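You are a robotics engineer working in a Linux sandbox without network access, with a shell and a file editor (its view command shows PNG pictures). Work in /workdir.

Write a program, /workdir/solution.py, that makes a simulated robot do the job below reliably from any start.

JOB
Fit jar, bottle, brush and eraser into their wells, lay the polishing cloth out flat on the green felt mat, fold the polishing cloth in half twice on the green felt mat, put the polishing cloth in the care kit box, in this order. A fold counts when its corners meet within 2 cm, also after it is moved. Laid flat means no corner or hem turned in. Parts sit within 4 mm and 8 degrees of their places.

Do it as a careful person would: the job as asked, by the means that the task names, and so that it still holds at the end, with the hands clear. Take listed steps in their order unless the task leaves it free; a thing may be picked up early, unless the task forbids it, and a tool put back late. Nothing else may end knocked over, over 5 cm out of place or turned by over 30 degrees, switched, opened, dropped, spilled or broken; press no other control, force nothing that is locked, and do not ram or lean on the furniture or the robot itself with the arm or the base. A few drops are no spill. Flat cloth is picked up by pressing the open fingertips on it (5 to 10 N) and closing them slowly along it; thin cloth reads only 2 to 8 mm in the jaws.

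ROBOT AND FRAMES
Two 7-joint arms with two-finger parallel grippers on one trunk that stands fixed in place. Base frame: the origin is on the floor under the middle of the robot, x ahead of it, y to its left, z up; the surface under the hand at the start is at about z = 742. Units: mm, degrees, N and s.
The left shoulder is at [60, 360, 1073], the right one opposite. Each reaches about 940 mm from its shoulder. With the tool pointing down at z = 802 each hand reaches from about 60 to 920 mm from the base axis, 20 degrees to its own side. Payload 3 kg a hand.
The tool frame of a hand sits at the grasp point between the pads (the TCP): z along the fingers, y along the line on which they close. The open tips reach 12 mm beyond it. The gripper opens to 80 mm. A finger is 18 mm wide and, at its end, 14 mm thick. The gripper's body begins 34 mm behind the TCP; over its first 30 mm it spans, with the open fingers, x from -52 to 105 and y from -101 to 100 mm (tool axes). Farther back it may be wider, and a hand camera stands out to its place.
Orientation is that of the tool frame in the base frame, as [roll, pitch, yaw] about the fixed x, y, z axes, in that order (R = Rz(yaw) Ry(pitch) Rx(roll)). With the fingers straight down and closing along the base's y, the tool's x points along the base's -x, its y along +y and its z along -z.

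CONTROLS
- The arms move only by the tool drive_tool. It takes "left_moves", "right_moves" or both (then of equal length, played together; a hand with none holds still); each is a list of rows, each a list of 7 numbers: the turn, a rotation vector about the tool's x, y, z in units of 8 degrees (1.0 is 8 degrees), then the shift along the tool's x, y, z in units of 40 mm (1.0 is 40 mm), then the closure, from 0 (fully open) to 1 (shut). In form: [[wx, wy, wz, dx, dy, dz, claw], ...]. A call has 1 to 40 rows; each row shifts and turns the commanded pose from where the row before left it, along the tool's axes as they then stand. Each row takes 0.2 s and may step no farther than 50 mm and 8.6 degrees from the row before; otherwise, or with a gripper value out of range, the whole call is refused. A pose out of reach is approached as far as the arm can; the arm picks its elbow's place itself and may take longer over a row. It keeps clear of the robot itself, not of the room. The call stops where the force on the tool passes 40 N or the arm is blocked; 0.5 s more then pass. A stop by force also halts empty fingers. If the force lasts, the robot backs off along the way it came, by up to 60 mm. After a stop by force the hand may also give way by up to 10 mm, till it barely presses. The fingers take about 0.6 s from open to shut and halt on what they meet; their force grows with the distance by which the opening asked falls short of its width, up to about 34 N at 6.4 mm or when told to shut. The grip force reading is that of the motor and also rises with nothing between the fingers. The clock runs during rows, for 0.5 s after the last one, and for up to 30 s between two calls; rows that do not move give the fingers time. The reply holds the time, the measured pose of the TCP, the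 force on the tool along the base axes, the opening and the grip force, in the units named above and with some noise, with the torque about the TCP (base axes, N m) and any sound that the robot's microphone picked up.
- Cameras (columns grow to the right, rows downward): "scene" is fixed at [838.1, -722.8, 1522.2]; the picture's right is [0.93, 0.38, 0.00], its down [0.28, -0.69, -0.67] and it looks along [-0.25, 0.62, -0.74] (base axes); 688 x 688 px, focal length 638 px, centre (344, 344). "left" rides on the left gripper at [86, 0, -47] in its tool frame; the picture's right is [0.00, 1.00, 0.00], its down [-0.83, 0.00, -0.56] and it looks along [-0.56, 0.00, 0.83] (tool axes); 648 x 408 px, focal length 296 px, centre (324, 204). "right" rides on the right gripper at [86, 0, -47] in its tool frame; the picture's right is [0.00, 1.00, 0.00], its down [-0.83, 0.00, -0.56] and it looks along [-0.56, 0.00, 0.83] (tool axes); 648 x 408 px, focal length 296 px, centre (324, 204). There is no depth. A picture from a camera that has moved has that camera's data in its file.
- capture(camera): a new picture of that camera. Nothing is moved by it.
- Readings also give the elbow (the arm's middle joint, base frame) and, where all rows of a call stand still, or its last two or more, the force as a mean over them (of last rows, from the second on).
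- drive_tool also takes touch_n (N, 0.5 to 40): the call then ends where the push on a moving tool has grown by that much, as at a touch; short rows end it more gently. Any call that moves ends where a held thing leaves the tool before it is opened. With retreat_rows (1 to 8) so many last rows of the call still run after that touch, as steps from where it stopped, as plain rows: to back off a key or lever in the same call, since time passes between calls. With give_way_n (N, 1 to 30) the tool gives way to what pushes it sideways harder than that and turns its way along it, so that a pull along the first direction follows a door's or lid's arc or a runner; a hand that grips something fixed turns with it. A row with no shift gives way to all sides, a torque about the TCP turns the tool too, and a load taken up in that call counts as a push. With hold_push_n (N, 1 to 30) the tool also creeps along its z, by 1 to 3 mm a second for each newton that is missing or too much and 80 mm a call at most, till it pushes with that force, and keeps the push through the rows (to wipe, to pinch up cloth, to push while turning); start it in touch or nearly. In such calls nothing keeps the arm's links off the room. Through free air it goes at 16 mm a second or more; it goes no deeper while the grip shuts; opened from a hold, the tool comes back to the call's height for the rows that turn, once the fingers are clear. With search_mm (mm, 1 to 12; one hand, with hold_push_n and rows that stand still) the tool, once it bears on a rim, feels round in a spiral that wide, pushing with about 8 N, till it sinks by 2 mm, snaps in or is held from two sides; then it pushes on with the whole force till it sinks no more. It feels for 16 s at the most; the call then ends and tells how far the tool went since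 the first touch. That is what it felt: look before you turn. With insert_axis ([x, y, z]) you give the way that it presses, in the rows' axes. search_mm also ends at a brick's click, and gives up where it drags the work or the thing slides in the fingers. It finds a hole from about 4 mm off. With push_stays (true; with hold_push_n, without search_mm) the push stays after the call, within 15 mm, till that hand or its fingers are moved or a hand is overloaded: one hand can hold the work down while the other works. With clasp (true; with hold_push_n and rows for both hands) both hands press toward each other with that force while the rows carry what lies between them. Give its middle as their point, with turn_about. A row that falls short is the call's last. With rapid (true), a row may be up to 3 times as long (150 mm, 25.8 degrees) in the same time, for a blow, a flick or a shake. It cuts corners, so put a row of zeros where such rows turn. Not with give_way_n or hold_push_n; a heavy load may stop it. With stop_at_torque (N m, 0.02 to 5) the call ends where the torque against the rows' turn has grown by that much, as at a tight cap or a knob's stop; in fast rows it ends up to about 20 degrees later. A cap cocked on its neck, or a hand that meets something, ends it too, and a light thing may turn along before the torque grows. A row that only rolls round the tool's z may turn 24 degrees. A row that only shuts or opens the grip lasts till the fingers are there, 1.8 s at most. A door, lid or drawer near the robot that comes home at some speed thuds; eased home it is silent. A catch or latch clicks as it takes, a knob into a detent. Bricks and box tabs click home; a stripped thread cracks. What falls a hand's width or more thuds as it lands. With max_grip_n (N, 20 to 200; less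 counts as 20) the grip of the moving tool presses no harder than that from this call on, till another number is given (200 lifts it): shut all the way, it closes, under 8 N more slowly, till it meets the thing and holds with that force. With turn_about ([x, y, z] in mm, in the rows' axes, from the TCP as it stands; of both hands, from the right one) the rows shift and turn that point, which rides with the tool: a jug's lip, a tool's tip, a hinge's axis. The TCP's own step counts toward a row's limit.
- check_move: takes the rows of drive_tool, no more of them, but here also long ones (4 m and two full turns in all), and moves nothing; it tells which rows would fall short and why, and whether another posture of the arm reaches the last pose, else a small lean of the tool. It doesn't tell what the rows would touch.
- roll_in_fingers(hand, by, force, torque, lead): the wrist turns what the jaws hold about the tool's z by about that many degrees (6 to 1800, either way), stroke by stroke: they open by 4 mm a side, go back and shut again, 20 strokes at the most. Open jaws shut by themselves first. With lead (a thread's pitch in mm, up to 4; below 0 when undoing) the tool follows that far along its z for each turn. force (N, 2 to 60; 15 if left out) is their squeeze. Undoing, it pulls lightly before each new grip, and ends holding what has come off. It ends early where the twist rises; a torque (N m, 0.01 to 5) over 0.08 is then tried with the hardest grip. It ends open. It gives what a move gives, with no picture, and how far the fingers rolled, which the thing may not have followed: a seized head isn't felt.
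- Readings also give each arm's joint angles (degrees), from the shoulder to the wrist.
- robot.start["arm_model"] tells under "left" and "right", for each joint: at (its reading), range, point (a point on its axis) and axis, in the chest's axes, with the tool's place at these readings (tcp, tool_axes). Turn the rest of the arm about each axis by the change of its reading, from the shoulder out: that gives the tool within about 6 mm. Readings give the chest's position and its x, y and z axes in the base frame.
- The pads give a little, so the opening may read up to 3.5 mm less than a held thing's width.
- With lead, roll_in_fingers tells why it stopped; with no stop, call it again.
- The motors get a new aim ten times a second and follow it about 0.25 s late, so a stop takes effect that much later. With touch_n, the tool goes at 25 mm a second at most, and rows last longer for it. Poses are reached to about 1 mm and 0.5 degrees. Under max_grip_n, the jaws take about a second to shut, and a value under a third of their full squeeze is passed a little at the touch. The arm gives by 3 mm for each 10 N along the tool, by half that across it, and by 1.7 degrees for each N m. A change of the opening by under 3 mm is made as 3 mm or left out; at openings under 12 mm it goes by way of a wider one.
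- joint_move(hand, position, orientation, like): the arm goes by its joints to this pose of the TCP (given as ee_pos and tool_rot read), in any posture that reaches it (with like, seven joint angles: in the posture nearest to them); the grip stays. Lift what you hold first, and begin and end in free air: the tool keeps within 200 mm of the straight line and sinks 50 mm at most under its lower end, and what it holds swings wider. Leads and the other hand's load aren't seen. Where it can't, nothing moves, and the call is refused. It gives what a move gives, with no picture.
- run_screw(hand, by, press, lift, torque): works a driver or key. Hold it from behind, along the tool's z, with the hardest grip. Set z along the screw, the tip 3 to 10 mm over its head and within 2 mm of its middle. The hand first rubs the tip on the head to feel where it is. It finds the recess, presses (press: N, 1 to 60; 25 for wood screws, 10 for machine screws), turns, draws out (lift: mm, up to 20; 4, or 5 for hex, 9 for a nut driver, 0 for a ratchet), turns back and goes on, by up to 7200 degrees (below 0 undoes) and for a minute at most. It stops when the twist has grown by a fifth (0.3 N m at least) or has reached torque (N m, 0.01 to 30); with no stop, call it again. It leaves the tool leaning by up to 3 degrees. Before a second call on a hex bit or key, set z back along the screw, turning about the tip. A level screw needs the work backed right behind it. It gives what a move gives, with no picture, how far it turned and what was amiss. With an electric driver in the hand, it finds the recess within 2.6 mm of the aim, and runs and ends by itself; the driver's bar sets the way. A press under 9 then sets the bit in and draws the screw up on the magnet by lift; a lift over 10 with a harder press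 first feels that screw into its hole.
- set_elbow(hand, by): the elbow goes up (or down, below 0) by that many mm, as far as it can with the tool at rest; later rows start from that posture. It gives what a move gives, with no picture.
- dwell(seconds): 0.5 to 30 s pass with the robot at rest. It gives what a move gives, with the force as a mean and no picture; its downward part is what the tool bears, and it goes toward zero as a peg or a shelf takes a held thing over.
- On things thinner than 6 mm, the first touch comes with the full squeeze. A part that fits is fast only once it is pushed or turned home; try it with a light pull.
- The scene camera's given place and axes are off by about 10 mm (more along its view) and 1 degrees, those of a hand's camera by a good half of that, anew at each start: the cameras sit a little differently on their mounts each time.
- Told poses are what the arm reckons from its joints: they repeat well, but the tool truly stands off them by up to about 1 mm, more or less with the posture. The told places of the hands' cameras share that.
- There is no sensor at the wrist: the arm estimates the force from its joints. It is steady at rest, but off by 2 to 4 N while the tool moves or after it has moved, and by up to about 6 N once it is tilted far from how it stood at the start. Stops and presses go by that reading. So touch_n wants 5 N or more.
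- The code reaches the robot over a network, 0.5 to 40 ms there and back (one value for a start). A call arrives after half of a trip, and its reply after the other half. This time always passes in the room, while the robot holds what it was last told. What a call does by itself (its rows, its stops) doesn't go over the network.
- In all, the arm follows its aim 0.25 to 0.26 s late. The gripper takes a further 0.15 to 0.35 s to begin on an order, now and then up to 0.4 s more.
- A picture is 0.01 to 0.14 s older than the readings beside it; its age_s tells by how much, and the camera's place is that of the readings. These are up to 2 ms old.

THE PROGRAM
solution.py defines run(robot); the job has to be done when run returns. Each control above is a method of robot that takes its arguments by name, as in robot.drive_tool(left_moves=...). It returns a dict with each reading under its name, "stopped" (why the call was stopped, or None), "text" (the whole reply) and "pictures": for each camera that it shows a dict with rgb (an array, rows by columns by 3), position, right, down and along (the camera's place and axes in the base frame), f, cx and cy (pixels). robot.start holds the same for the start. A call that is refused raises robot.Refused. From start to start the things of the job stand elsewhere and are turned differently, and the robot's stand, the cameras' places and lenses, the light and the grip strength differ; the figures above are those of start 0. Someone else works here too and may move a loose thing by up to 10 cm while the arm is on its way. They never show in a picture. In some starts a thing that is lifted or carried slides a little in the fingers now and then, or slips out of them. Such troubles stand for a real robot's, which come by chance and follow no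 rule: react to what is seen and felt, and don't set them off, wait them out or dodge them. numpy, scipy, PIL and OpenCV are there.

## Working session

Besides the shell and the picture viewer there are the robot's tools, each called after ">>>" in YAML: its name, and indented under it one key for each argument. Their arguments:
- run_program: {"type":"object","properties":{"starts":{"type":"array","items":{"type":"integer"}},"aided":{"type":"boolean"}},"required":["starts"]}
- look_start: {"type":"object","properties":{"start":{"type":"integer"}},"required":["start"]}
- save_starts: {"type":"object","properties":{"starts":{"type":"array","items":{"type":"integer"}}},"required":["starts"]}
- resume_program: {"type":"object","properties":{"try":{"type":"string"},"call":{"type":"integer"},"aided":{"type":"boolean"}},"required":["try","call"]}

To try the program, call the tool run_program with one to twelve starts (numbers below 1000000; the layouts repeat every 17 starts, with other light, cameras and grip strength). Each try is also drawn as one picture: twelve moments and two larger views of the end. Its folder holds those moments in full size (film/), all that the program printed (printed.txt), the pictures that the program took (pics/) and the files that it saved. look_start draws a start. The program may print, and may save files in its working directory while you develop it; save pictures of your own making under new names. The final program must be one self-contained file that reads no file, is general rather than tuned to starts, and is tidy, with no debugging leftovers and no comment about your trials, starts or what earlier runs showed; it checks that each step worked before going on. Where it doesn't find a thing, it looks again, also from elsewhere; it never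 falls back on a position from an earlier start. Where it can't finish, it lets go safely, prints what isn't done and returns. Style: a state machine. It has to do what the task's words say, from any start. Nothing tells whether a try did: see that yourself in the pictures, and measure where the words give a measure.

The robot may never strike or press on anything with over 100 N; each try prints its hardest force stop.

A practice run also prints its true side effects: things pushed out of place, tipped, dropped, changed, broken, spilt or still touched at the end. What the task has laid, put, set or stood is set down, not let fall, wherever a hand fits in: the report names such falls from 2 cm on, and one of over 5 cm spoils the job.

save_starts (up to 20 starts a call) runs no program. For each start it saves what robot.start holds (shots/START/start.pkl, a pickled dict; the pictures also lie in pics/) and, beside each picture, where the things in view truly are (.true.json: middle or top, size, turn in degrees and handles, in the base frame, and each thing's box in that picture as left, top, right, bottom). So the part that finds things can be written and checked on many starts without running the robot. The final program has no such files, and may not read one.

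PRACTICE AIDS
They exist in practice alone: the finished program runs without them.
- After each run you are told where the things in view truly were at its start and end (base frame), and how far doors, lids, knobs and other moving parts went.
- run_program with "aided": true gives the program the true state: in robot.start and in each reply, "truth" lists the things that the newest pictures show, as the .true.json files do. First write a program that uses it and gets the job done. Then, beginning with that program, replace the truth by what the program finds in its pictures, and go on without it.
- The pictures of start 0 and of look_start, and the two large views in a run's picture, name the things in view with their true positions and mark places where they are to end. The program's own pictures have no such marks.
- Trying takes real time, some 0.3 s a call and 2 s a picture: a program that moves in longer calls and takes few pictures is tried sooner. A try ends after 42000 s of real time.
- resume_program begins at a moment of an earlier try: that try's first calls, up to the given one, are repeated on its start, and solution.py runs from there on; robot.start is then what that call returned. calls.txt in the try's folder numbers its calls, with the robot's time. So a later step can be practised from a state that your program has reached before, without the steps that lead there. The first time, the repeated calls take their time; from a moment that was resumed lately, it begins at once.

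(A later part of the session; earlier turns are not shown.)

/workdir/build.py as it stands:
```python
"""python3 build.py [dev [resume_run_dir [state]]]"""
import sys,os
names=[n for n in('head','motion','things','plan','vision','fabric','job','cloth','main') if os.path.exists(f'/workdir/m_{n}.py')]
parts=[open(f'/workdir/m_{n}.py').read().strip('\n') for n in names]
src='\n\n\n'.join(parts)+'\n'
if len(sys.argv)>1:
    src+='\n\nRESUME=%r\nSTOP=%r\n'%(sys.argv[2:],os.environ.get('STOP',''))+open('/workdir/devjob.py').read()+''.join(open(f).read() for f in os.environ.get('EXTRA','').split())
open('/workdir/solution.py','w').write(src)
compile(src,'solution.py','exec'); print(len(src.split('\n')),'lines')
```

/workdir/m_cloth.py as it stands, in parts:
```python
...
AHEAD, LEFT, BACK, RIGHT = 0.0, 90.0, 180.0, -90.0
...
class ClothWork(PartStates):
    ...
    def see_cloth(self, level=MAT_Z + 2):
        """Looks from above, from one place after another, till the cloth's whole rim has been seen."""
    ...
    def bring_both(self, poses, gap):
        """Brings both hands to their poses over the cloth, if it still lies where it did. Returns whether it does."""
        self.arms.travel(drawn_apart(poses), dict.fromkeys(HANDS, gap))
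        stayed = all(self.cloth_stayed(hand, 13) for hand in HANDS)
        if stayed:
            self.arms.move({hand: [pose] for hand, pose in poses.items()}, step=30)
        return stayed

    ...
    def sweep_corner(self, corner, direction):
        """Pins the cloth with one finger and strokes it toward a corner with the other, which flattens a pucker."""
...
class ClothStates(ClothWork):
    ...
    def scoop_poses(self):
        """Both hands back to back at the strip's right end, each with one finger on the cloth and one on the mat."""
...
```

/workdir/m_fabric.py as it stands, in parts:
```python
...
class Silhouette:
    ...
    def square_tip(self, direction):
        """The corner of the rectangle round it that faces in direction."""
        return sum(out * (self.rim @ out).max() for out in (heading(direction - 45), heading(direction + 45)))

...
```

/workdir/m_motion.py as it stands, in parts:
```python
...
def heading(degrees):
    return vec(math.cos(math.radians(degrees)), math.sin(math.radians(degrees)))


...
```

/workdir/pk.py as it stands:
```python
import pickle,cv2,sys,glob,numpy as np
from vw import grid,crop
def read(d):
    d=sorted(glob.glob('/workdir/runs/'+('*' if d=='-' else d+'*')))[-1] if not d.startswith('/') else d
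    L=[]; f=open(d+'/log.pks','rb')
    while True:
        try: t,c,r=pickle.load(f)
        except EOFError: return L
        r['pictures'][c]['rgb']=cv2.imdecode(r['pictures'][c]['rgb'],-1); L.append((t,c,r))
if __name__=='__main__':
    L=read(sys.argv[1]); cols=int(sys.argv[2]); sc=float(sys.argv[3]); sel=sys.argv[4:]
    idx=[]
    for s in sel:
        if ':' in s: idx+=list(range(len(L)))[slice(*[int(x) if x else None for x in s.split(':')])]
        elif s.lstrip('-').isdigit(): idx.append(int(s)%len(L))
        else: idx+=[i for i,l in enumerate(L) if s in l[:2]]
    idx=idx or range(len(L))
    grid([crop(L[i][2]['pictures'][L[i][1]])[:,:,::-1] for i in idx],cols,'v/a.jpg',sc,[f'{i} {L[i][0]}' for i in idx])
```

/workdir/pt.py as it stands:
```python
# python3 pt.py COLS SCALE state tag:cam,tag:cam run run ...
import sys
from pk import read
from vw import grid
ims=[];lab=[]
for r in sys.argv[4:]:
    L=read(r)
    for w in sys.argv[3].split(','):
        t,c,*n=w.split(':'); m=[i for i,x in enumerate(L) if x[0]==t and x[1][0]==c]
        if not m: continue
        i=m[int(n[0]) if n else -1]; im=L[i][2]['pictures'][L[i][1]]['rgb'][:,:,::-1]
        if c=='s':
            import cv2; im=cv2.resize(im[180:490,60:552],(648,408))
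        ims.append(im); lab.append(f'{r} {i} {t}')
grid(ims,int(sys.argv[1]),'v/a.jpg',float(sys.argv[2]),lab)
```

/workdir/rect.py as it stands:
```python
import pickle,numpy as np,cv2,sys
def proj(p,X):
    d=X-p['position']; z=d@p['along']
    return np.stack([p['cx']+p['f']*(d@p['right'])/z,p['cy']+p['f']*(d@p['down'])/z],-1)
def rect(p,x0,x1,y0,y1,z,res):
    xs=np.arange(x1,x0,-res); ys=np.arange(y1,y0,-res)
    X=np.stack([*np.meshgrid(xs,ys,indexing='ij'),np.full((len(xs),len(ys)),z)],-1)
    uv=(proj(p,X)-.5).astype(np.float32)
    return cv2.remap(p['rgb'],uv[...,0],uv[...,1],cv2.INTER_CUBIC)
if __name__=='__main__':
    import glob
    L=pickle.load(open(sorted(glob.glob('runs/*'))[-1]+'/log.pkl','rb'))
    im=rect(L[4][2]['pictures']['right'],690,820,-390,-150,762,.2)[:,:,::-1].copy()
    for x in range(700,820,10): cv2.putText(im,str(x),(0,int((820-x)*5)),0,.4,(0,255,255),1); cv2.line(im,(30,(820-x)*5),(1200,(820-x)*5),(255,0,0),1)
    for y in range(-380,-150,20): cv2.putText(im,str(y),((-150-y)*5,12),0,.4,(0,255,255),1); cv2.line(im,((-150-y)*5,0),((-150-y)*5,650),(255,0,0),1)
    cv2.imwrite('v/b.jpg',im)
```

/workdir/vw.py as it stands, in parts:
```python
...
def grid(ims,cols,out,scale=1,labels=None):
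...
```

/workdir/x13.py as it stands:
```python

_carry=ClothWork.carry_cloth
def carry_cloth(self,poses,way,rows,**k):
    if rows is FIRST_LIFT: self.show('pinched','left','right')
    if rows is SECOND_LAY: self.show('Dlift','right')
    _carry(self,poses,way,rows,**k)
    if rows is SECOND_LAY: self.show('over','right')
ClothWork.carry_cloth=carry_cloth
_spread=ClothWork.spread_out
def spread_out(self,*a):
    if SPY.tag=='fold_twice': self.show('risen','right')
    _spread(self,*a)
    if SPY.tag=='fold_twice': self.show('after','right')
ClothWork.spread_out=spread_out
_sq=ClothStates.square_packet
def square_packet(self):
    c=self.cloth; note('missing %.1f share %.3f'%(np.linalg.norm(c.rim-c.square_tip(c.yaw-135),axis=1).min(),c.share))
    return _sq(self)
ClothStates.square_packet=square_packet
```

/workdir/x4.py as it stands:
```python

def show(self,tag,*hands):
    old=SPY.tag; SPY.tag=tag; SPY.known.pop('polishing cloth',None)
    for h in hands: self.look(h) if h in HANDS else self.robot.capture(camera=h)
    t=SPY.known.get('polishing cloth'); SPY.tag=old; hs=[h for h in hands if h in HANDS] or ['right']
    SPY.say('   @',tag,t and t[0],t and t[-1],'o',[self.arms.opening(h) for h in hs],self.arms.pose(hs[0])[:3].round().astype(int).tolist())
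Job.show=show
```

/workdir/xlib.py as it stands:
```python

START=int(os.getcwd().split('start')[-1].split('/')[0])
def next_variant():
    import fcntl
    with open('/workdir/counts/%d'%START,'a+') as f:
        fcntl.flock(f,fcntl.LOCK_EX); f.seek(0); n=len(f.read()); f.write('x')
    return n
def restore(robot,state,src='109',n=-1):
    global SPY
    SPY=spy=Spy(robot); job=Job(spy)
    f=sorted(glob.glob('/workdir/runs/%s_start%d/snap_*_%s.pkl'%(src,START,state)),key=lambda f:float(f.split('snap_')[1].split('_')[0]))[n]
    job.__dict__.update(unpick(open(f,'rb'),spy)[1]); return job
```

```bash
cd /workdir && python3 - <<'E'
from pk import read
from vw import grid
import cv2
L=read('166_start432'); ims=[];lab=[]
for i,(t,c,rd) in enumerate(L):
    if i<38 or i>62: continue
    im=rd['pictures'][c]['rgb'][:,:,::-1]
    ims.append(im); lab.append(f'{i} {t} {c}')
grid(ims,5,'v/a.jpg',0.58,lab)
E
grep -E "^==|> |@" runs/166_start432/trace.txt | cut -c1-240 | awk '/== fold_once/{p=1} p' | head -30
```

```text
== fold_once  (after call 155)
   @ pinched [[553, 258, 744], [528, -47, 743], [794, -57, 743], [805, 250, 743]] 766.0 o [2.7, 2.5] [676, 228, 758]
== place_strip  (after call 172)
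   > cloth share 0.513 yaw -1.6 [604. 108.] [[529, 264], [519, -33], [667, -50], [679, 259]] [297, 149, 309, 150, 343, 333] TRUE ([307, 16, 308, 9, 303, 312], (0.5, 770.0))
== press_crease  (after call 177)
== place_strip  (after call 199)
   > cloth share 0.516 yaw -1.6 [596. 109.] [[526, 261], [515, -31], [660, -49], [674, 258]] [292, 146, 307, 148, 338, 330] TRUE ([307, 10, 305, 5, 302, 310], (0.5, 775.0))
== fold_twice  (after call 204)
== place_strip  (after call 208)
   > cloth share 0.517 yaw -1.6 [597. 109.] [[525, 261], [515, -30], [660, -49], [675, 258]] [291, 146, 307, 150, 338, 329] TRUE ([307, 10, 305, 5, 302, 310], (0.5, 775.0))
== fold_twice  (after call 213)
== smooth_strip  (after call 232)
   > cloth share 0.503 yaw -2.1 [595. 106.] [[527, 256], [517, -36], [643, -59], [674, 251]] [292, 128, 312, 147, 336, 327] TRUE ([296, 8, 306, 4, 304, 299], (0.49, 787.0))
   > cloth share 0.504 yaw -3.3 [597.  58.] [[530, 209], [521, -84], [643, -108], [679, 200]] [293, 124, 310, 149, 337, 325] TRUE ([302, 9, 309, 3, 310, 301], (0.49, 773.0))
== place_strip  (after call 256)
   > cloth share 0.513 yaw 0.5 [592. 111.] [[515, 260], [519, -31], [655, -47], [664, 262]] [291, 137, 309, 149, 337, 327] TRUE ([304, 8, 309, 4, 310, 303], (0.51, 768.0))
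== fold_twice  (after call 259)
== smooth_strip  (after call 275)
   > cloth share 0.491 yaw 2.7 [591. 110.] [[511, 248], [523, -23], [664, -35], [662, 253]] [271, 142, 288, 151, 322, 309] TRUE ([289, 4, 286, 4, 287, 288], (0.49, 776.0))
   > cloth share 0.509 yaw -4.0 [597.  54.] [[534, 207], [513, -76], [647, -110], [683, 195]] [284, 138, 307, 149, 337, 320] TRUE ([305, 5, 308, 3, 310, 303], (0.5, 766.0))
== place_strip  (after call 299)
   > cloth share 0.513 yaw 0.0 [592. 112.] [[516, 260], [518, -30], [658, -45], [665, 262]] [290, 141, 307, 149, 336, 327] TRUE ([305, 3, 307, 4, 308, 304], (0.51, 764.0))
== fold_twice  (after call 302)
== smooth_strip  (after call 318)
   > cloth share 0.494 yaw 0.5 [592. 109.] [[513, 249], [521, -25], [668, -28], [663, 253]] [274, 147, 281, 150, 317, 312] TRUE ([298, 25, 272, 4, 274, 296], (0.48, 770.0))
   > cloth share 0.504 yaw -3.1 [599.  52.] [[532, 202], [518, -83], [642, -109], [682, 192]] [285, 127, 304, 150, 330, 320] TRUE ([304, 25, 286, 3, 287, 303], (0.49, 765.0))
== place_strip  (after call 342)
   > cloth share 0.511 yaw 0.0 [591. 112.] [[515, 259], [518, -31], [653, -45], [664, 261]] [290, 136, 306, 149, 334, 326] TRUE ([308, 27, 289, 3, 291, 306], (0.49, 764.0))
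== fold_twice  (after call 345)
== smooth_strip  (after call 360)
```

View /workdir/v/a.jpg

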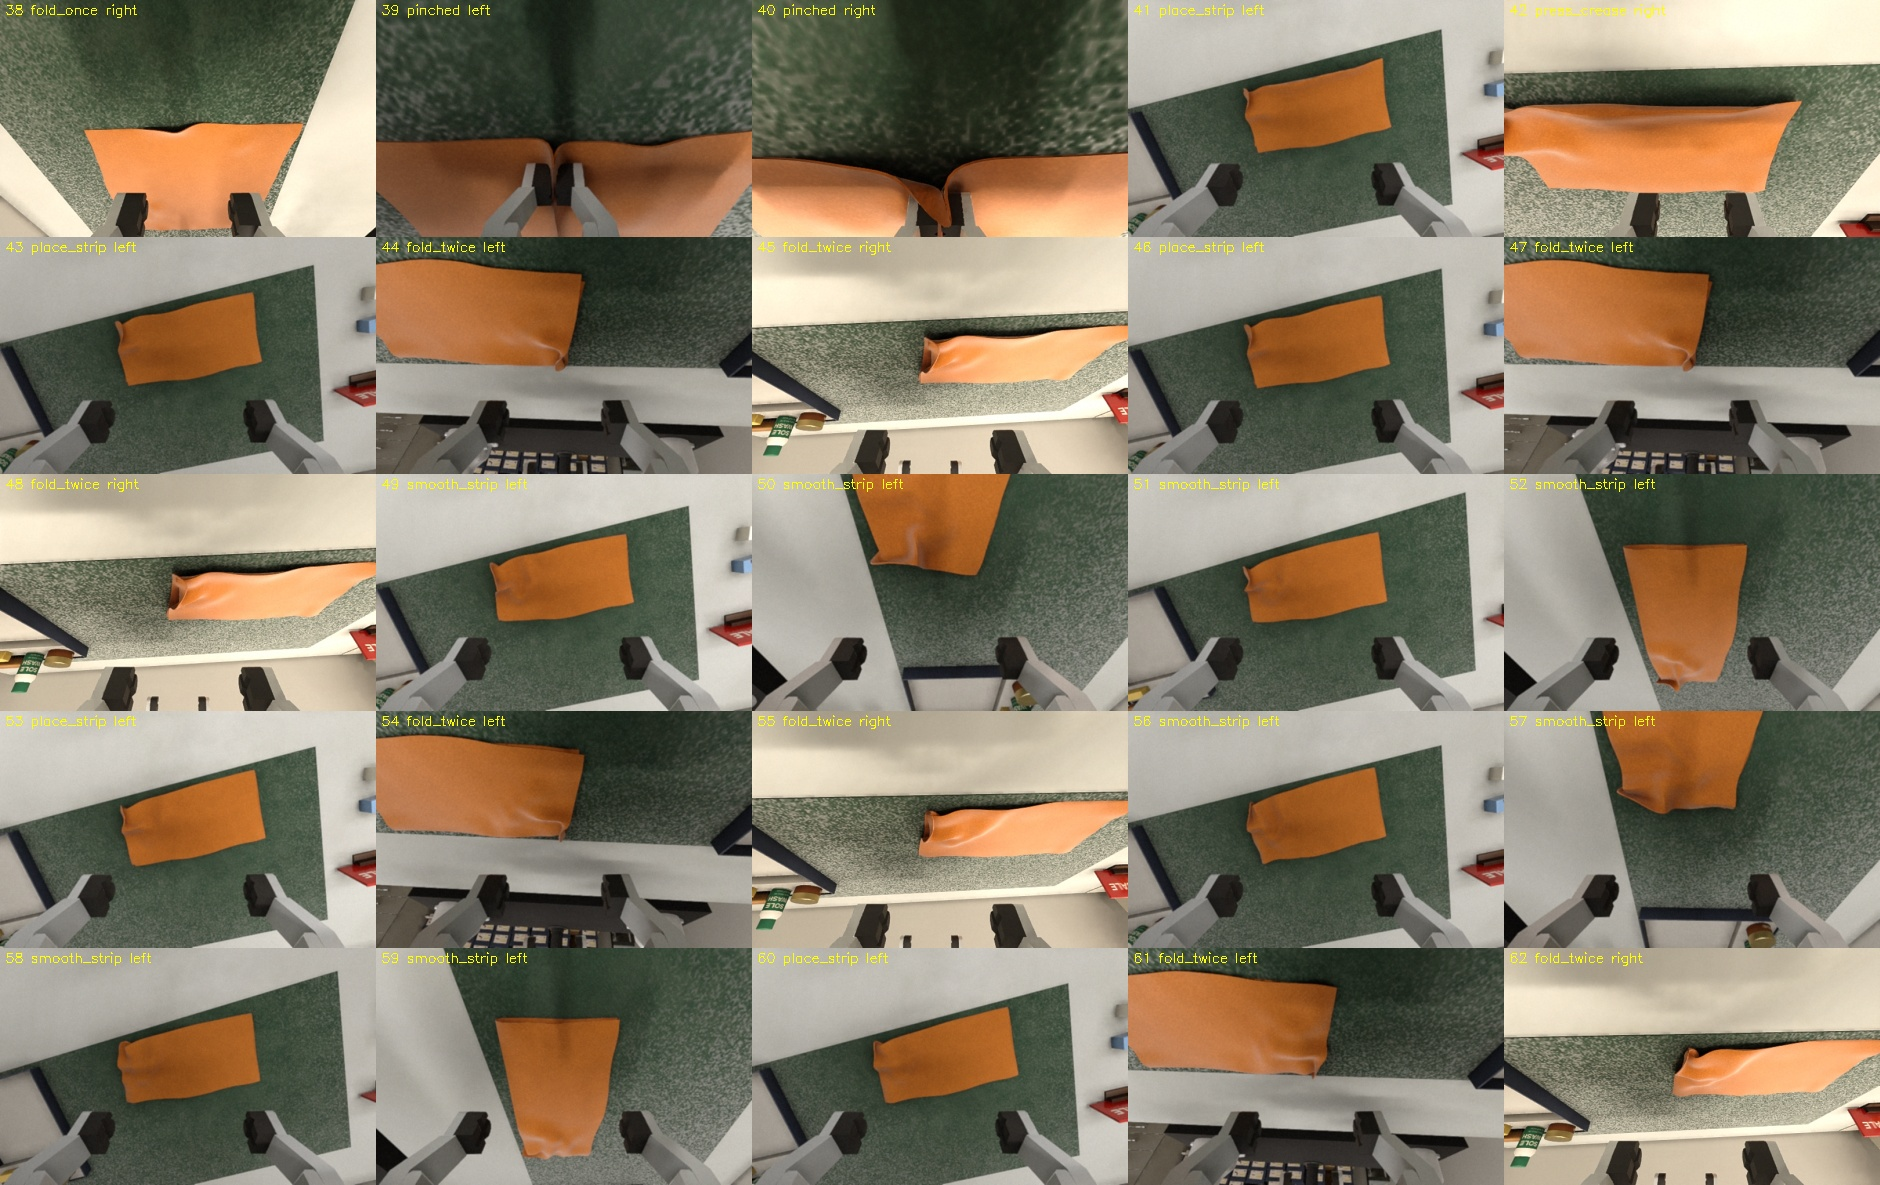

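```bash
cd /workdir && for r in 135 136 142 148 151 166; do echo "== $r"; python3 rep.py ${r}_ | awk -F'|' '{print substr($1,1,4) $4 "|" $5}' | cut -c1-150; done; grep -h -o "passed its limit at [0-9]* N" runs/1[0-6]*/trace.txt | awk '{print $5}' | sort -n | tail -12 | tr '\n' ' '; grep -n "def press_crease" -A14 old_cloth13.txt old_cloth12.txt | head -50; cat x23.py x24.py | head -80
```

```text
== 135
344  5.8/3.7 | pp11 pp16 tp15 ck27 ck28 
345  5.6/3.4 | pp10 tp8 ck15 ck14 
346  6.0/13.3 | pp11 tp15 ck21 ck13 
347  5.4/3.4 | pp13 pp15 pp14 tp15 ck18 ck11 
348  5.8/14.3 | pp13 tp12 ck21 ck14 
349  5.7/12.4 | pp13 tp15 ck24 ck13 
350  6.7/3.4 | pp14 tp17 ck10 ck8 
351  3.4/2.6 3.4/2.0 5.0/2.8 6.6/4.6 | pp20 tp19 ck31 ck19 
352  6.2/3.4 | pp15 tp14 ck19 ck11 
353  5.0/4.0 | pp14 pp17 tp15 ck23 ck13 
354  5.9/3.5 | pp14 tp10 ck13 ck10 
355  6.5/3.0 6.5/3.5 | pp20 tp18 ck26 ck13 
== 136
356  7.5/3.9 | pp18 tp15 ck22 ck11 
357  5.8/2.5 7.2/3.0 5.5/3.5 | pp23 tp19 ck18 ck16 
358  5.5/3.5 | pp11 tp15 ck17 ck10 
359  5.9/5.6 | pp14 tp14 ck14 ck10 
360  6.0/3.5 | pp14 tp15 ck18 ck10 
361  6.3/5.9 | pp11 pp12 tp15 ck14 ck9 
362  11.1/3.5 4.9/3.5 | pp13 pp25 pp24 pp42 pp39 pp41 tp43 ck56 ck42 
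363  6.2/3.8 | pp11 tp16 ck18 ck11 
364  5.5/4.6 | pp15 tp15 ck11 ck10 
365  5.6/3.5 | pp11 pp11 tp9 ck19 ck9 
366  5.8/1.9 6.5/4.0 | pp15 tp17 ck21 ck19 
367  5.8/4.8 | pp10 tp12 ck15 ck11 
== 142
368  5.9/7.0 | pp13 tp17 ck15 ck12 
369  6.3/14.3 | pp12 tp14 ck22 ck11 
370  6.4/3.5 | pp11 tp15 ck16 ck10 
371  5.9/9.7 | pp13 tp13 ck21 ck12 
372  11.4/6.6 5.9/7.3 | pp14 tp14 ck27 ck14 
373  6.0/3.2 | pp12 tp13 ck19 ck13 
374  6.6/14.0 | pp10 tp16 ck22 ck10 
375  6.2/12.7 | pp11 tp16 ck18 ck11 
376  3.4/4.9 3.4/11.8 3.4/6.5 3.4/4.9 3.4/11.0 3.4/6.1 3.4/4.2 | pp15 tp9 ck25 ck13 
377  6.4/3.2 | pp11 tp19 ck18 ck13 
378  5.1/5.0 | pp19 pp22 pp21 tp28 ck29 ck19 
379  6.3/14.1 | pp12 tp16 ck18 ck10 
== 148
380  8.4/1.9 7.0/4.1 | pp30 tp31 ck24 ck20 
381  6.3/3.0 7.8/3.0 3.0/3.3 3.0/3.7 3.0/3.7 3.0/3.3 3.0/3.0 15.5/3.3 | study_cloth306 study_cloth304 study_cloth303 study_cloth308 study_cloth308 stu
382  5.9/3.4 | pp16 tp15 ck24 ck10 
383  6.1/2.4 6.8/5.1 | pp12 tp21 ck11 ck11 
384  9.2/1.9 5.2/4.2 | pp12 tp12 ck15 ck11 
395  6.0/1.9 0.0/4.6 2.9/4.6 4.8/4.3 | pp29 tp25 ck29 ck22 
396  5.7/3.6 | pp12 tp15 ck16 ck13 
398  5.7/1.9 7.0/3.2 | pp12 tp12 ck15 ck8 
399  6.2/2.6 4.7/2.7 3.1/3.2 4.0/3.4 3.8/3.4 | study_cloth310 study_cloth312 study_cloth313 study_cloth310 study_cloth312 study_cloth313 study_cloth30
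400  5.3/2.6 5.0/4.0 | pp17 tp14 ck15 ck13 
401  8.3/7.0 | pp11 tp8 ck13 ck7 
412  6.0/3.4 | pp12 tp13 ck21 ck10 
== 151
414  6.2/7.4 | pp12 tp15 ck18 ck11 
415  5.9/13.9 | pp16 tp18 ck20 ck12 
416  6.0/2.6 6.8/2.9 6.5/3.1 | pp13 tp12 ck16 ck9 
417  2.6/3.8 3.2/3.2 3.8/3.5 9.9/3.2 3.5/3.2 3.5/4.2 3.8/3.8 | pp25 tp27 ck31 ck29 
418  10.8/6.6 6.0/2.4 6.0/4.0 | pp12 tp9 ck18 ck9 
419  5.5/3.2 | pp12 tp14 ck16 ck9 
420  11.1/3.6 10.9/3.4 6.1/3.6 | pp19 tp15 ck20 ck12 
421  6.3/3.1 | pp12 tp14 ck24 ck12 
422  6.2/3.4 | pp12 tp12 ck26 ck11 
423  5.9/6.3 | pp11 tp17 ck19 ck10 
429  6.2/3.5 | pp20 tp23 ck33 ck15 
430  10.7/3.1 6.3/3.2 | pp14 tp17 ck13 ck10 
== 166
431  5.9/3.0 6.7/3.3 | pp13 tp14 ck14 ck12 
432  3.2/13.3 2.7/5.9 2.7/6.3 2.5/5.9 3.2/5.9 3.0/4.2 2.7/3.2 2.7/2.9 2.7/2.1 2.7/3.2 4.2/3.4 | pp24 tp25 ck34 ck19 
433  5.9/3.4 | pp10 tp17 ck20 ck12 
434  6.1/6.1 | pp13 tp17 ck19 ck12 
435  6.5/3.1 | pp15 tp14 ck29 ck14 
436  5.9/3.3 | pp11 tp14 ck21 ck11 
437  6.4/6.1 | pp12 tp18 ck22 ck14 
438  7.7/3.1 | pp14 tp14 ck18 ck16 
439  6.0/2.5 6.5/3.5 | pp12 tp19 ck18 ck12 
440  5.4/2.5 6.5/2.5 4.0/3.2 6.1/2.5 6.1/2.5 5.8/3.2 | pp9 tp10 ck19 ck10 
441  8.5/2.3 6.1/3.4 | pp14 tp17 ck13 ck13 
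442  9.6/3.3 6.3/14.8 | pp16 tp14 ck25 ck12 
52 52 53 53 53 54 54 55 55 56 61 61 
def iron(self,mode,depth):
    cloth=self.cloth; arms=self.arms
    def at(aside): 
        return vec(*cloth.edge(cloth.yaw+180,aside,50)[0]+10*heading(cloth.yaw),0,cloth.yaw,0,0)
    if mode=='sweep':
        for k,a in enumerate((0,)):
            p=at(a); self.bring('right',at_height(p,850 if k==0 else 800),6)
            arms.go('right',raised(touching(p),30),rest=0)
            self.spread_out({'right':p},80,depth)
    else:
        for k,a in enumerate(mode):
            p=at(a)
            if k==0: self.bring('right',at_height(p,850),36)
            arms.go('right',raised(touching(p),25),rest=0,step=25)
            self.bear_down({'right':p},depth)
            arms.go('right',raised(touching(p),25),rest=0,step=15)
def run(robot):
    self=restore(robot,'fold_twice',{344:'135',362:'136',339:'133'}[START],-1); arms=self.arms; arms.reading=robot.start; V=next_variant(); print('variant',V)
    mode,depth=[('sweep',1.5),((-50,25,50,-25),3.3),(None,0)][V]
    SPY.tag='iron'
    if mode: iron(self,mode,depth)
    arms.go('right',raised(arms.aim['right'],60)); self.show('ironed','right')
    state=self.place_strip
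    while state and state!=self.take_packet:
        SPY.tag=state.__name__; SPY.say('== '+SPY.tag); state=state()

def iron(self,inside,lean,step,asides):
    cloth=self.cloth; arms=self.arms; h=heading(cloth.yaw)
    poses=[vec(*cloth.edge(cloth.yaw+BACK,a,50)[0]+inside*h,850,cloth.yaw,0,0) for a in asides]
    self.bring('right',poses[0],36); self.look('right')
    for p in poses:
        self.hover({'right':p+vec(*lean*h,0,0,0,0)},25,step=25,rest=0)
        self.hover({'right':p},3,step=step,rest=0)
        arms.move({'right':[raised(touching(p),-SLIDE_DEPTH)]},step=3)
        self.hover({'right':p},25,step=15,rest=0)
    self.creased=True
def run(robot):
    self=restore(robot,'press_crease','142',0); arms=self.arms; arms.reading=robot.start; V=next_variant(); print('variant',V)
    SPY.tag='press_crease'; SPY.say('== press_crease')
    iron(self,*[(10,0,15,(-50,25,50,-25)),(10,15,8,(-50,25,50,-25)),(18,0,8,(-50,25,50,-25)),(10,0,8,(-65,-40,-15,65,40,15)),(10,-12,8,(-50,25,50,-25))][V])
    SPY.tag='place_strip'; SPY.say('== place_strip'); self.see_cloth()
```

```bash
cd /workdir && grep -E "^==|> cloth" runs/151_start417/trace.txt | cut -c1-200 | awk '/== fold_once/{p=1} p' | head -12; python3 - <<'E'
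from pk import read
from vw import grid
import cv2
ims=[];lab=[]
for r in ('151_start417','153_start320','166_start432'):
  L=read(r); k=0; seen=set()
  for i,(t,c,rd) in enumerate(L):
    if t in('press_crease','fold_twice','place_strip') and (t,c) not in seen:
        seen.add((t,c)); im=rd['pictures'][c]['rgb'][:,:,::-1]
        ims.append(im); lab.append(f'{r} {i} {t} {c}')
grid(ims,4,'v/a.jpg',0.75,lab)
E
```

```text
== fold_once  (after call 159)
== place_strip  (after call 176)
   > cloth share 0.512 yaw -2.6 [592.  99.] [[526, 257], [512, -50], [648, -58], [673, 246]] [307, 136, 305, 147, 338, 337] TRUE ([305, 11, 305, 9, 313, 297], (0.51, 766.0))
== press_crease  (after call 181)
== place_strip  (after call 203)
   > cloth share 0.531 yaw -5.0 [589.  98.] [[526, 255], [501, -48], [649, -57], [673, 246]] [304, 148, 304, 147, 335, 341] TRUE ([305, 10, 304, 9, 312, 297], (0.52, 758.0))
== place_strip  (after call 216)
   > cloth share 0.532 yaw -0.3 [584. 124.] [[510, 279], [507, -29], [647, -33], [658, 277]] [308, 140, 310, 148, 341, 341] TRUE ([302, 11, 304, 7, 310, 296], (0.52, 758.0))
== fold_twice  (after call 219)
== smooth_strip  (after call 235)
   > cloth share 0.502 yaw -1.6 [584. 129.] [[513, 276], [513, -21], [653, -13], [660, 273]] [297, 140, 286, 147, 321, 329] TRUE ([299, 18, 280, 7, 286, 293], (0.49, 765.0))
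   > cloth share 0.526 yaw -3.2 [597.  49.] [[531, 206], [515, -103], [658, -110], [677, 199]] [309, 143, 310, 146, 341, 343] TRUE ([306, 5, 302, 8, 309, 299], (0.52, 758.0))
```

View /workdir/v/a.jpg

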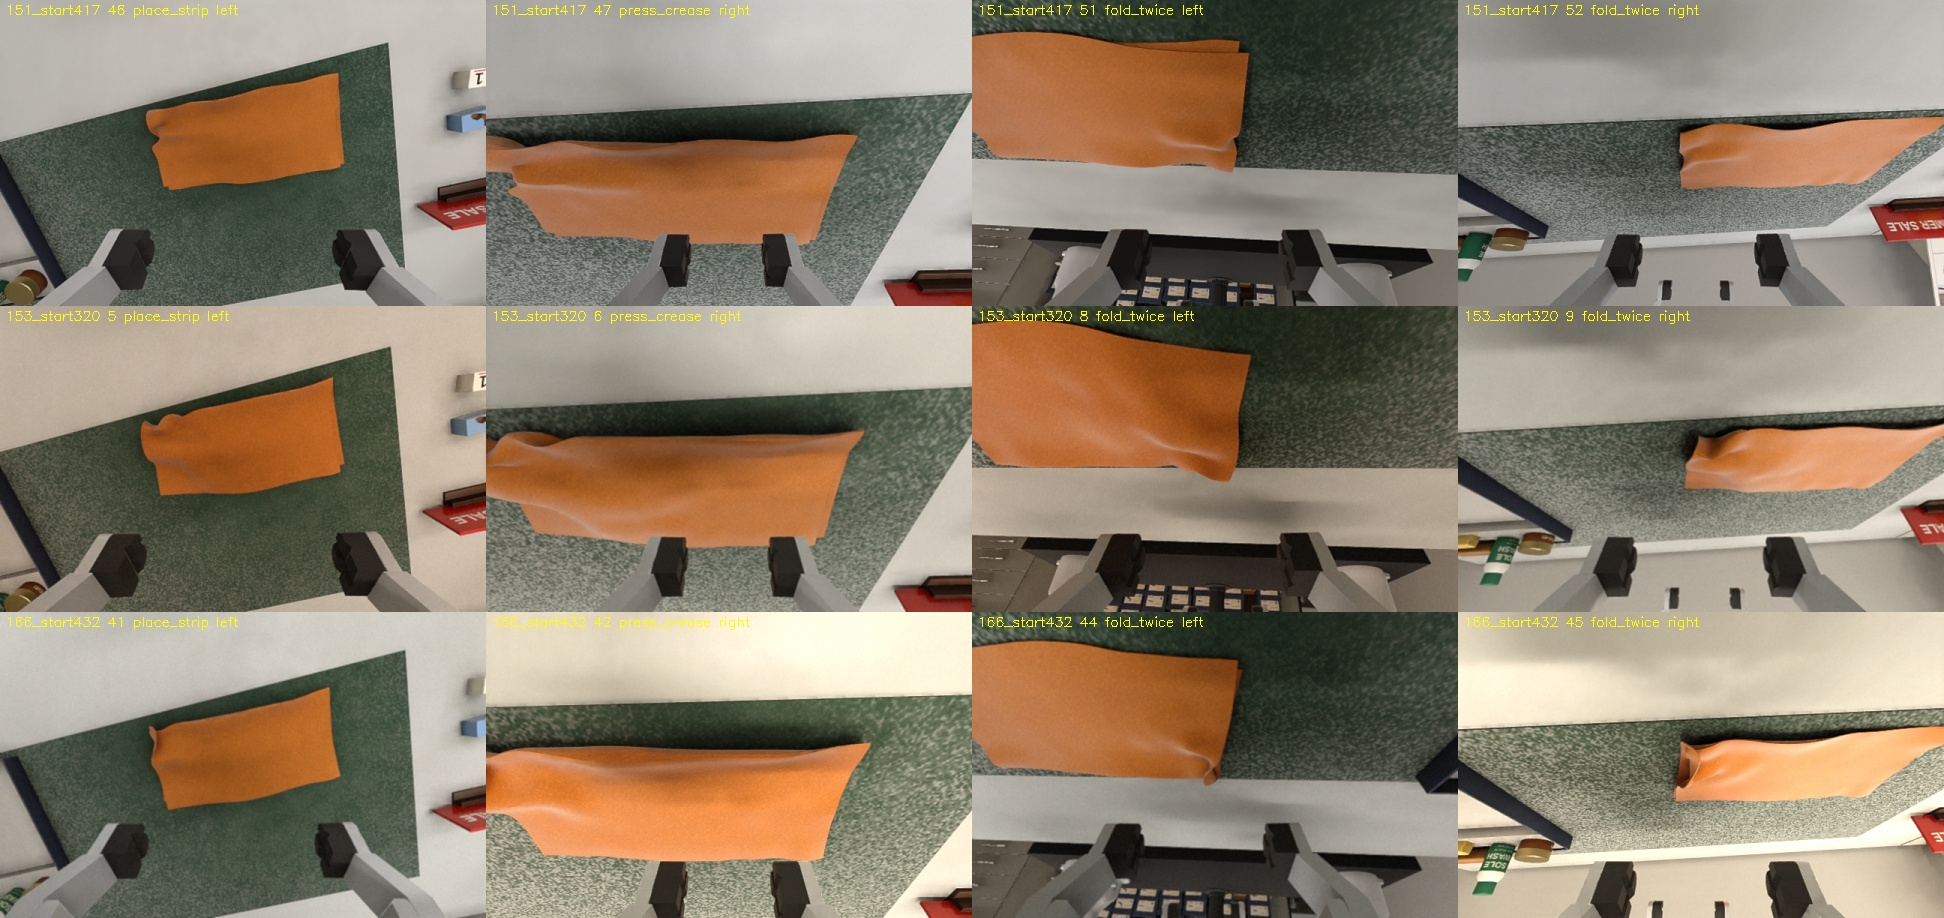

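```bash
cd /workdir && cat > x30.py <<'E'

def run(robot):
    self=restore(robot,'press_crease',{432:'166',417:'151'}[START],0); self.arms.reading=robot.start; V=next_variant(); print('variant',V)
    c=self.cloth; y=c.yaw; tip=c.square_tip(y-135); far=c.square_tip(y-45)
    SPY.tag='sweep'
    if V==0: self.sweep_corner(tip+14*heading(y)+18*heading(y+RIGHT),y+RIGHT)
    if V==1: self.sweep_corner(tip+10*heading(y-135),y-135)
    if V==2:
        # pin the crease end, draw the open side away
        self.sweep_corner(tip+22*heading(y+LEFT)+125*heading(y),y)
    self.show('swept','right')
    SPY.tag='place_strip'; c=self.see_cloth(); print([np.linalg.norm(c.rim-c.square_tip(c.yaw+a),axis=1).min().round() for a in(-135,-45)])
    p=self.scoop_poses(); self.bring_both(p,57); self.show('end','left','right')
E
rm -rf counts; mkdir counts; EXTRA="x4.py x13.py xlib.py x30.py" python3 build.py dev
```

```text
2060 lines
```

>>> resume_program:
  try: "166_start432"
  call: 177
  aided: true

```text
start 432: the program ran to its end; ended at 272 s after 23 calls; force stops 0; side effects: none; picture: runs/167_start432/film.png
truly, at the start (base frame, mm): shoe cream jar middle [579.0, 15.0, 763.0], turned 118.0 degrees; sole wash bottle middle [666.0, -115.0, 788.0], turned -130.0 degrees; polish brush middle [592.0, -186.0, 760.0], turned 101.0 degrees; suede eraser middle [764.0, -23.0, 758.0], turned 144.0 degrees; polishing cloth middle [734.0, 223.0, 753.0], its own corners [[631.0, 314.0, 744.0], [555.0, 206.0, 743.0], [839.0, 164.0, 743.0], [907.0, 258.0, 749.0]], 39% lying open; green felt mat top [710.0, -65.0, 742.0], turned 90.0 degrees; care kit box top [616.0, -370.0, 746.0], turned -90.0 degrees; care kit box middle [655.0, -370.0, 755.0], turned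 -90.0 degrees; number one cube middle [580.0, 490.0, 754.0], turned -96.0 degrees; harbour style block middle [642.0, 495.0, 754.0], turned -87.0 degrees
truly, at the end (base frame, mm): shoe cream jar middle [757.0, -304.0, 771.0], turned 118.0 degrees; sole wash bottle middle [757.0, -362.0, 796.0], turned -130.0 degrees; polish brush middle [774.0, -427.0, 768.0], turned 90.0 degrees; suede eraser middle [735.0, -428.0, 766.0], turned 90.0 degrees; polishing cloth middle [582.0, 75.0, 746.0], its own corners [[648.0, 227.0, 743.0], [642.0, -76.0, 743.0], [649.0, -81.0, 745.0], [655.0, 228.0, 745.0]], 52% lying open; green felt mat top [710.0, -65.0, 742.0], turned 90.0 degrees; care kit box top [616.0, -370.0, 746.0], turned -90.0 degrees; care kit box middle [655.0, -370.0, 755.0], turned -90.0 degrees
variant 0
[np.float64(14.0), np.float64(16.0)]
```

>>> resume_program:
  try: "166_start432"
  call: 177
  aided: true

```text
start 432: the program ran to its end; ended at 272 s after 23 calls; force stops 0; side effects: none; picture: runs/168_start432/film.png
truly, at the start (base frame, mm): shoe cream jar middle [579.0, 15.0, 763.0], turned 118.0 degrees; sole wash bottle middle [666.0, -115.0, 788.0], turned -130.0 degrees; polish brush middle [592.0, -186.0, 760.0], turned 101.0 degrees; suede eraser middle [764.0, -23.0, 758.0], turned 144.0 degrees; polishing cloth middle [734.0, 223.0, 753.0], its own corners [[631.0, 314.0, 744.0], [555.0, 206.0, 743.0], [839.0, 164.0, 743.0], [907.0, 258.0, 749.0]], 39% lying open; green felt mat top [710.0, -65.0, 742.0], turned 90.0 degrees; care kit box top [616.0, -370.0, 746.0], turned -90.0 degrees; care kit box middle [655.0, -370.0, 755.0], turned -90.0 degrees; number one cube middle [580.0, 490.0, 754.0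], turned -96.0 degrees; harbour style block middle [642.0, 495.0, 754.0], turned -87.0 degrees
truly, at the end (base frame, mm): shoe cream jar middle [757.0, -304.0, 771.0], turned 118.0 degrees; sole wash bottle middle [757.0, -362.0, 796.0], turned -130.0 degrees; polish brush middle [774.0, -427.0, 768.0], turned 90.0 degrees; suede eraser middle [735.0, -428.0, 766.0], turned 90.0 degrees; polishing cloth middle [599.0, 107.0, 745.0], its own corners [[669.0, 254.0, 743.0], [650.0, -51.0, 743.0], [665.0, -48.0, 745.0], [676.0, 260.0, 745.0]], 52% lying open; green felt mat top [710.0, -65.0, 742.0], turned 90.0 degrees; care kit box top [616.0, -370.0, 746.0], turned -90.0 degrees; care kit box middle [655.0, -370.0, 755.0], turned -90.0 degrees
variant 1
[np.float64(6.0), np.float64(13.0)]
```

>>> resume_program:
  try: "166_start432"
  call: 177
  aided: true

```text
start 432: the program ran to its end; ended at 272 s after 23 calls; force stops 0; side effects: none; picture: runs/169_start432/film.png
truly, at the start (base frame, mm): shoe cream jar middle [579.0, 15.0, 763.0], turned 118.0 degrees; sole wash bottle middle [666.0, -115.0, 788.0], turned -130.0 degrees; polish brush middle [592.0, -186.0, 760.0], turned 101.0 degrees; suede eraser middle [764.0, -23.0, 758.0], turned 144.0 degrees; polishing cloth middle [734.0, 223.0, 753.0], its own corners [[631.0, 314.0, 744.0], [555.0, 206.0, 743.0], [839.0, 164.0, 743.0], [907.0, 258.0, 749.0]], 39% lying open; green felt mat top [710.0, -65.0, 742.0], turned 90.0 degrees; care kit box top [616.0, -370.0, 746.0], turned -90.0 degrees; care kit box middle [655.0, -370.0, 755.0], turned -90.0 degrees; number one cube middle [580.0, 490.0, 754.0], turned -96.0 degrees; harbour style block middle [642.0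, 495.0, 754.0], turned -87.0 degrees
truly, at the end (base frame, mm): shoe cream jar middle [757.0, -304.0, 771.0], turned 118.0 degrees; sole wash bottle middle [757.0, -362.0, 796.0], turned -130.0 degrees; polish brush middle [774.0, -427.0, 768.0], turned 90.0 degrees; suede eraser middle [735.0, -428.0, 766.0], turned 90.0 degrees; polishing cloth middle [599.0, 105.0, 746.0], its own corners [[668.0, 252.0, 743.0], [654.0, -51.0, 743.0], [665.0, -50.0, 747.0], [675.0, 257.0, 745.0]], 49% lying open; green felt mat top [710.0, -65.0, 742.0], turned 90.0 degrees; care kit box top [616.0, -370.0, 746.0], turned -90.0 degrees; care kit box middle [655.0, -370.0, 755.0], turned -90.0 degrees
variant 2
[np.float64(17.0), np.float64(13.0)]
```

```bash
cd /workdir && python3 pt.py 4 0.75 swept:r,place_strip:l,end:l,end:r 167_start432 168_start432 169_start432; grep -hE "> cloth|@ end" runs/16[789]_start432/trace.txt | cut -c1-220
```

```text
   > cloth share 0.526 yaw -0.2 [584.  74.] [[503, 228], [503, -73], [650, -83], [657, 229]] [301, 147, 312, 154, 344, 339] TRUE ([303, 9, 309, 7, 308, 304], (0.52, 771.0))
   @ end [[648, 227, 743], [642, -76, 743], [649, -81, 745], [655, 228, 745]] 771.0 o [56.6, 57.0] [631, -63, 787]
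   > cloth share 0.522 yaw -3.4 [602. 107.] [[528, 264], [512, -43], [666, -49], [679, 260]] [307, 154, 309, 151, 342, 346] TRUE ([306, 15, 308, 9, 302, 312], (0.52, 762.0))
   @ end [[669, 254, 743], [650, -51, 743], [665, -48, 745], [676, 260, 745]] 762.0 o [57.0, 57.0] [646, -30, 787]
   > cloth share 0.512 yaw -1.2 [603. 107.] [[526, 261], [519, -29], [667, -53], [678, 257]] [290, 150, 310, 152, 344, 327] TRUE ([303, 12, 307, 9, 302, 309], (0.49, 766.0))
   @ end [[668, 252, 743], [654, -51, 743], [665, -50, 747], [675, 257, 745]] 766.0 o [57.0, 57.0] [647, -33, 787]
```

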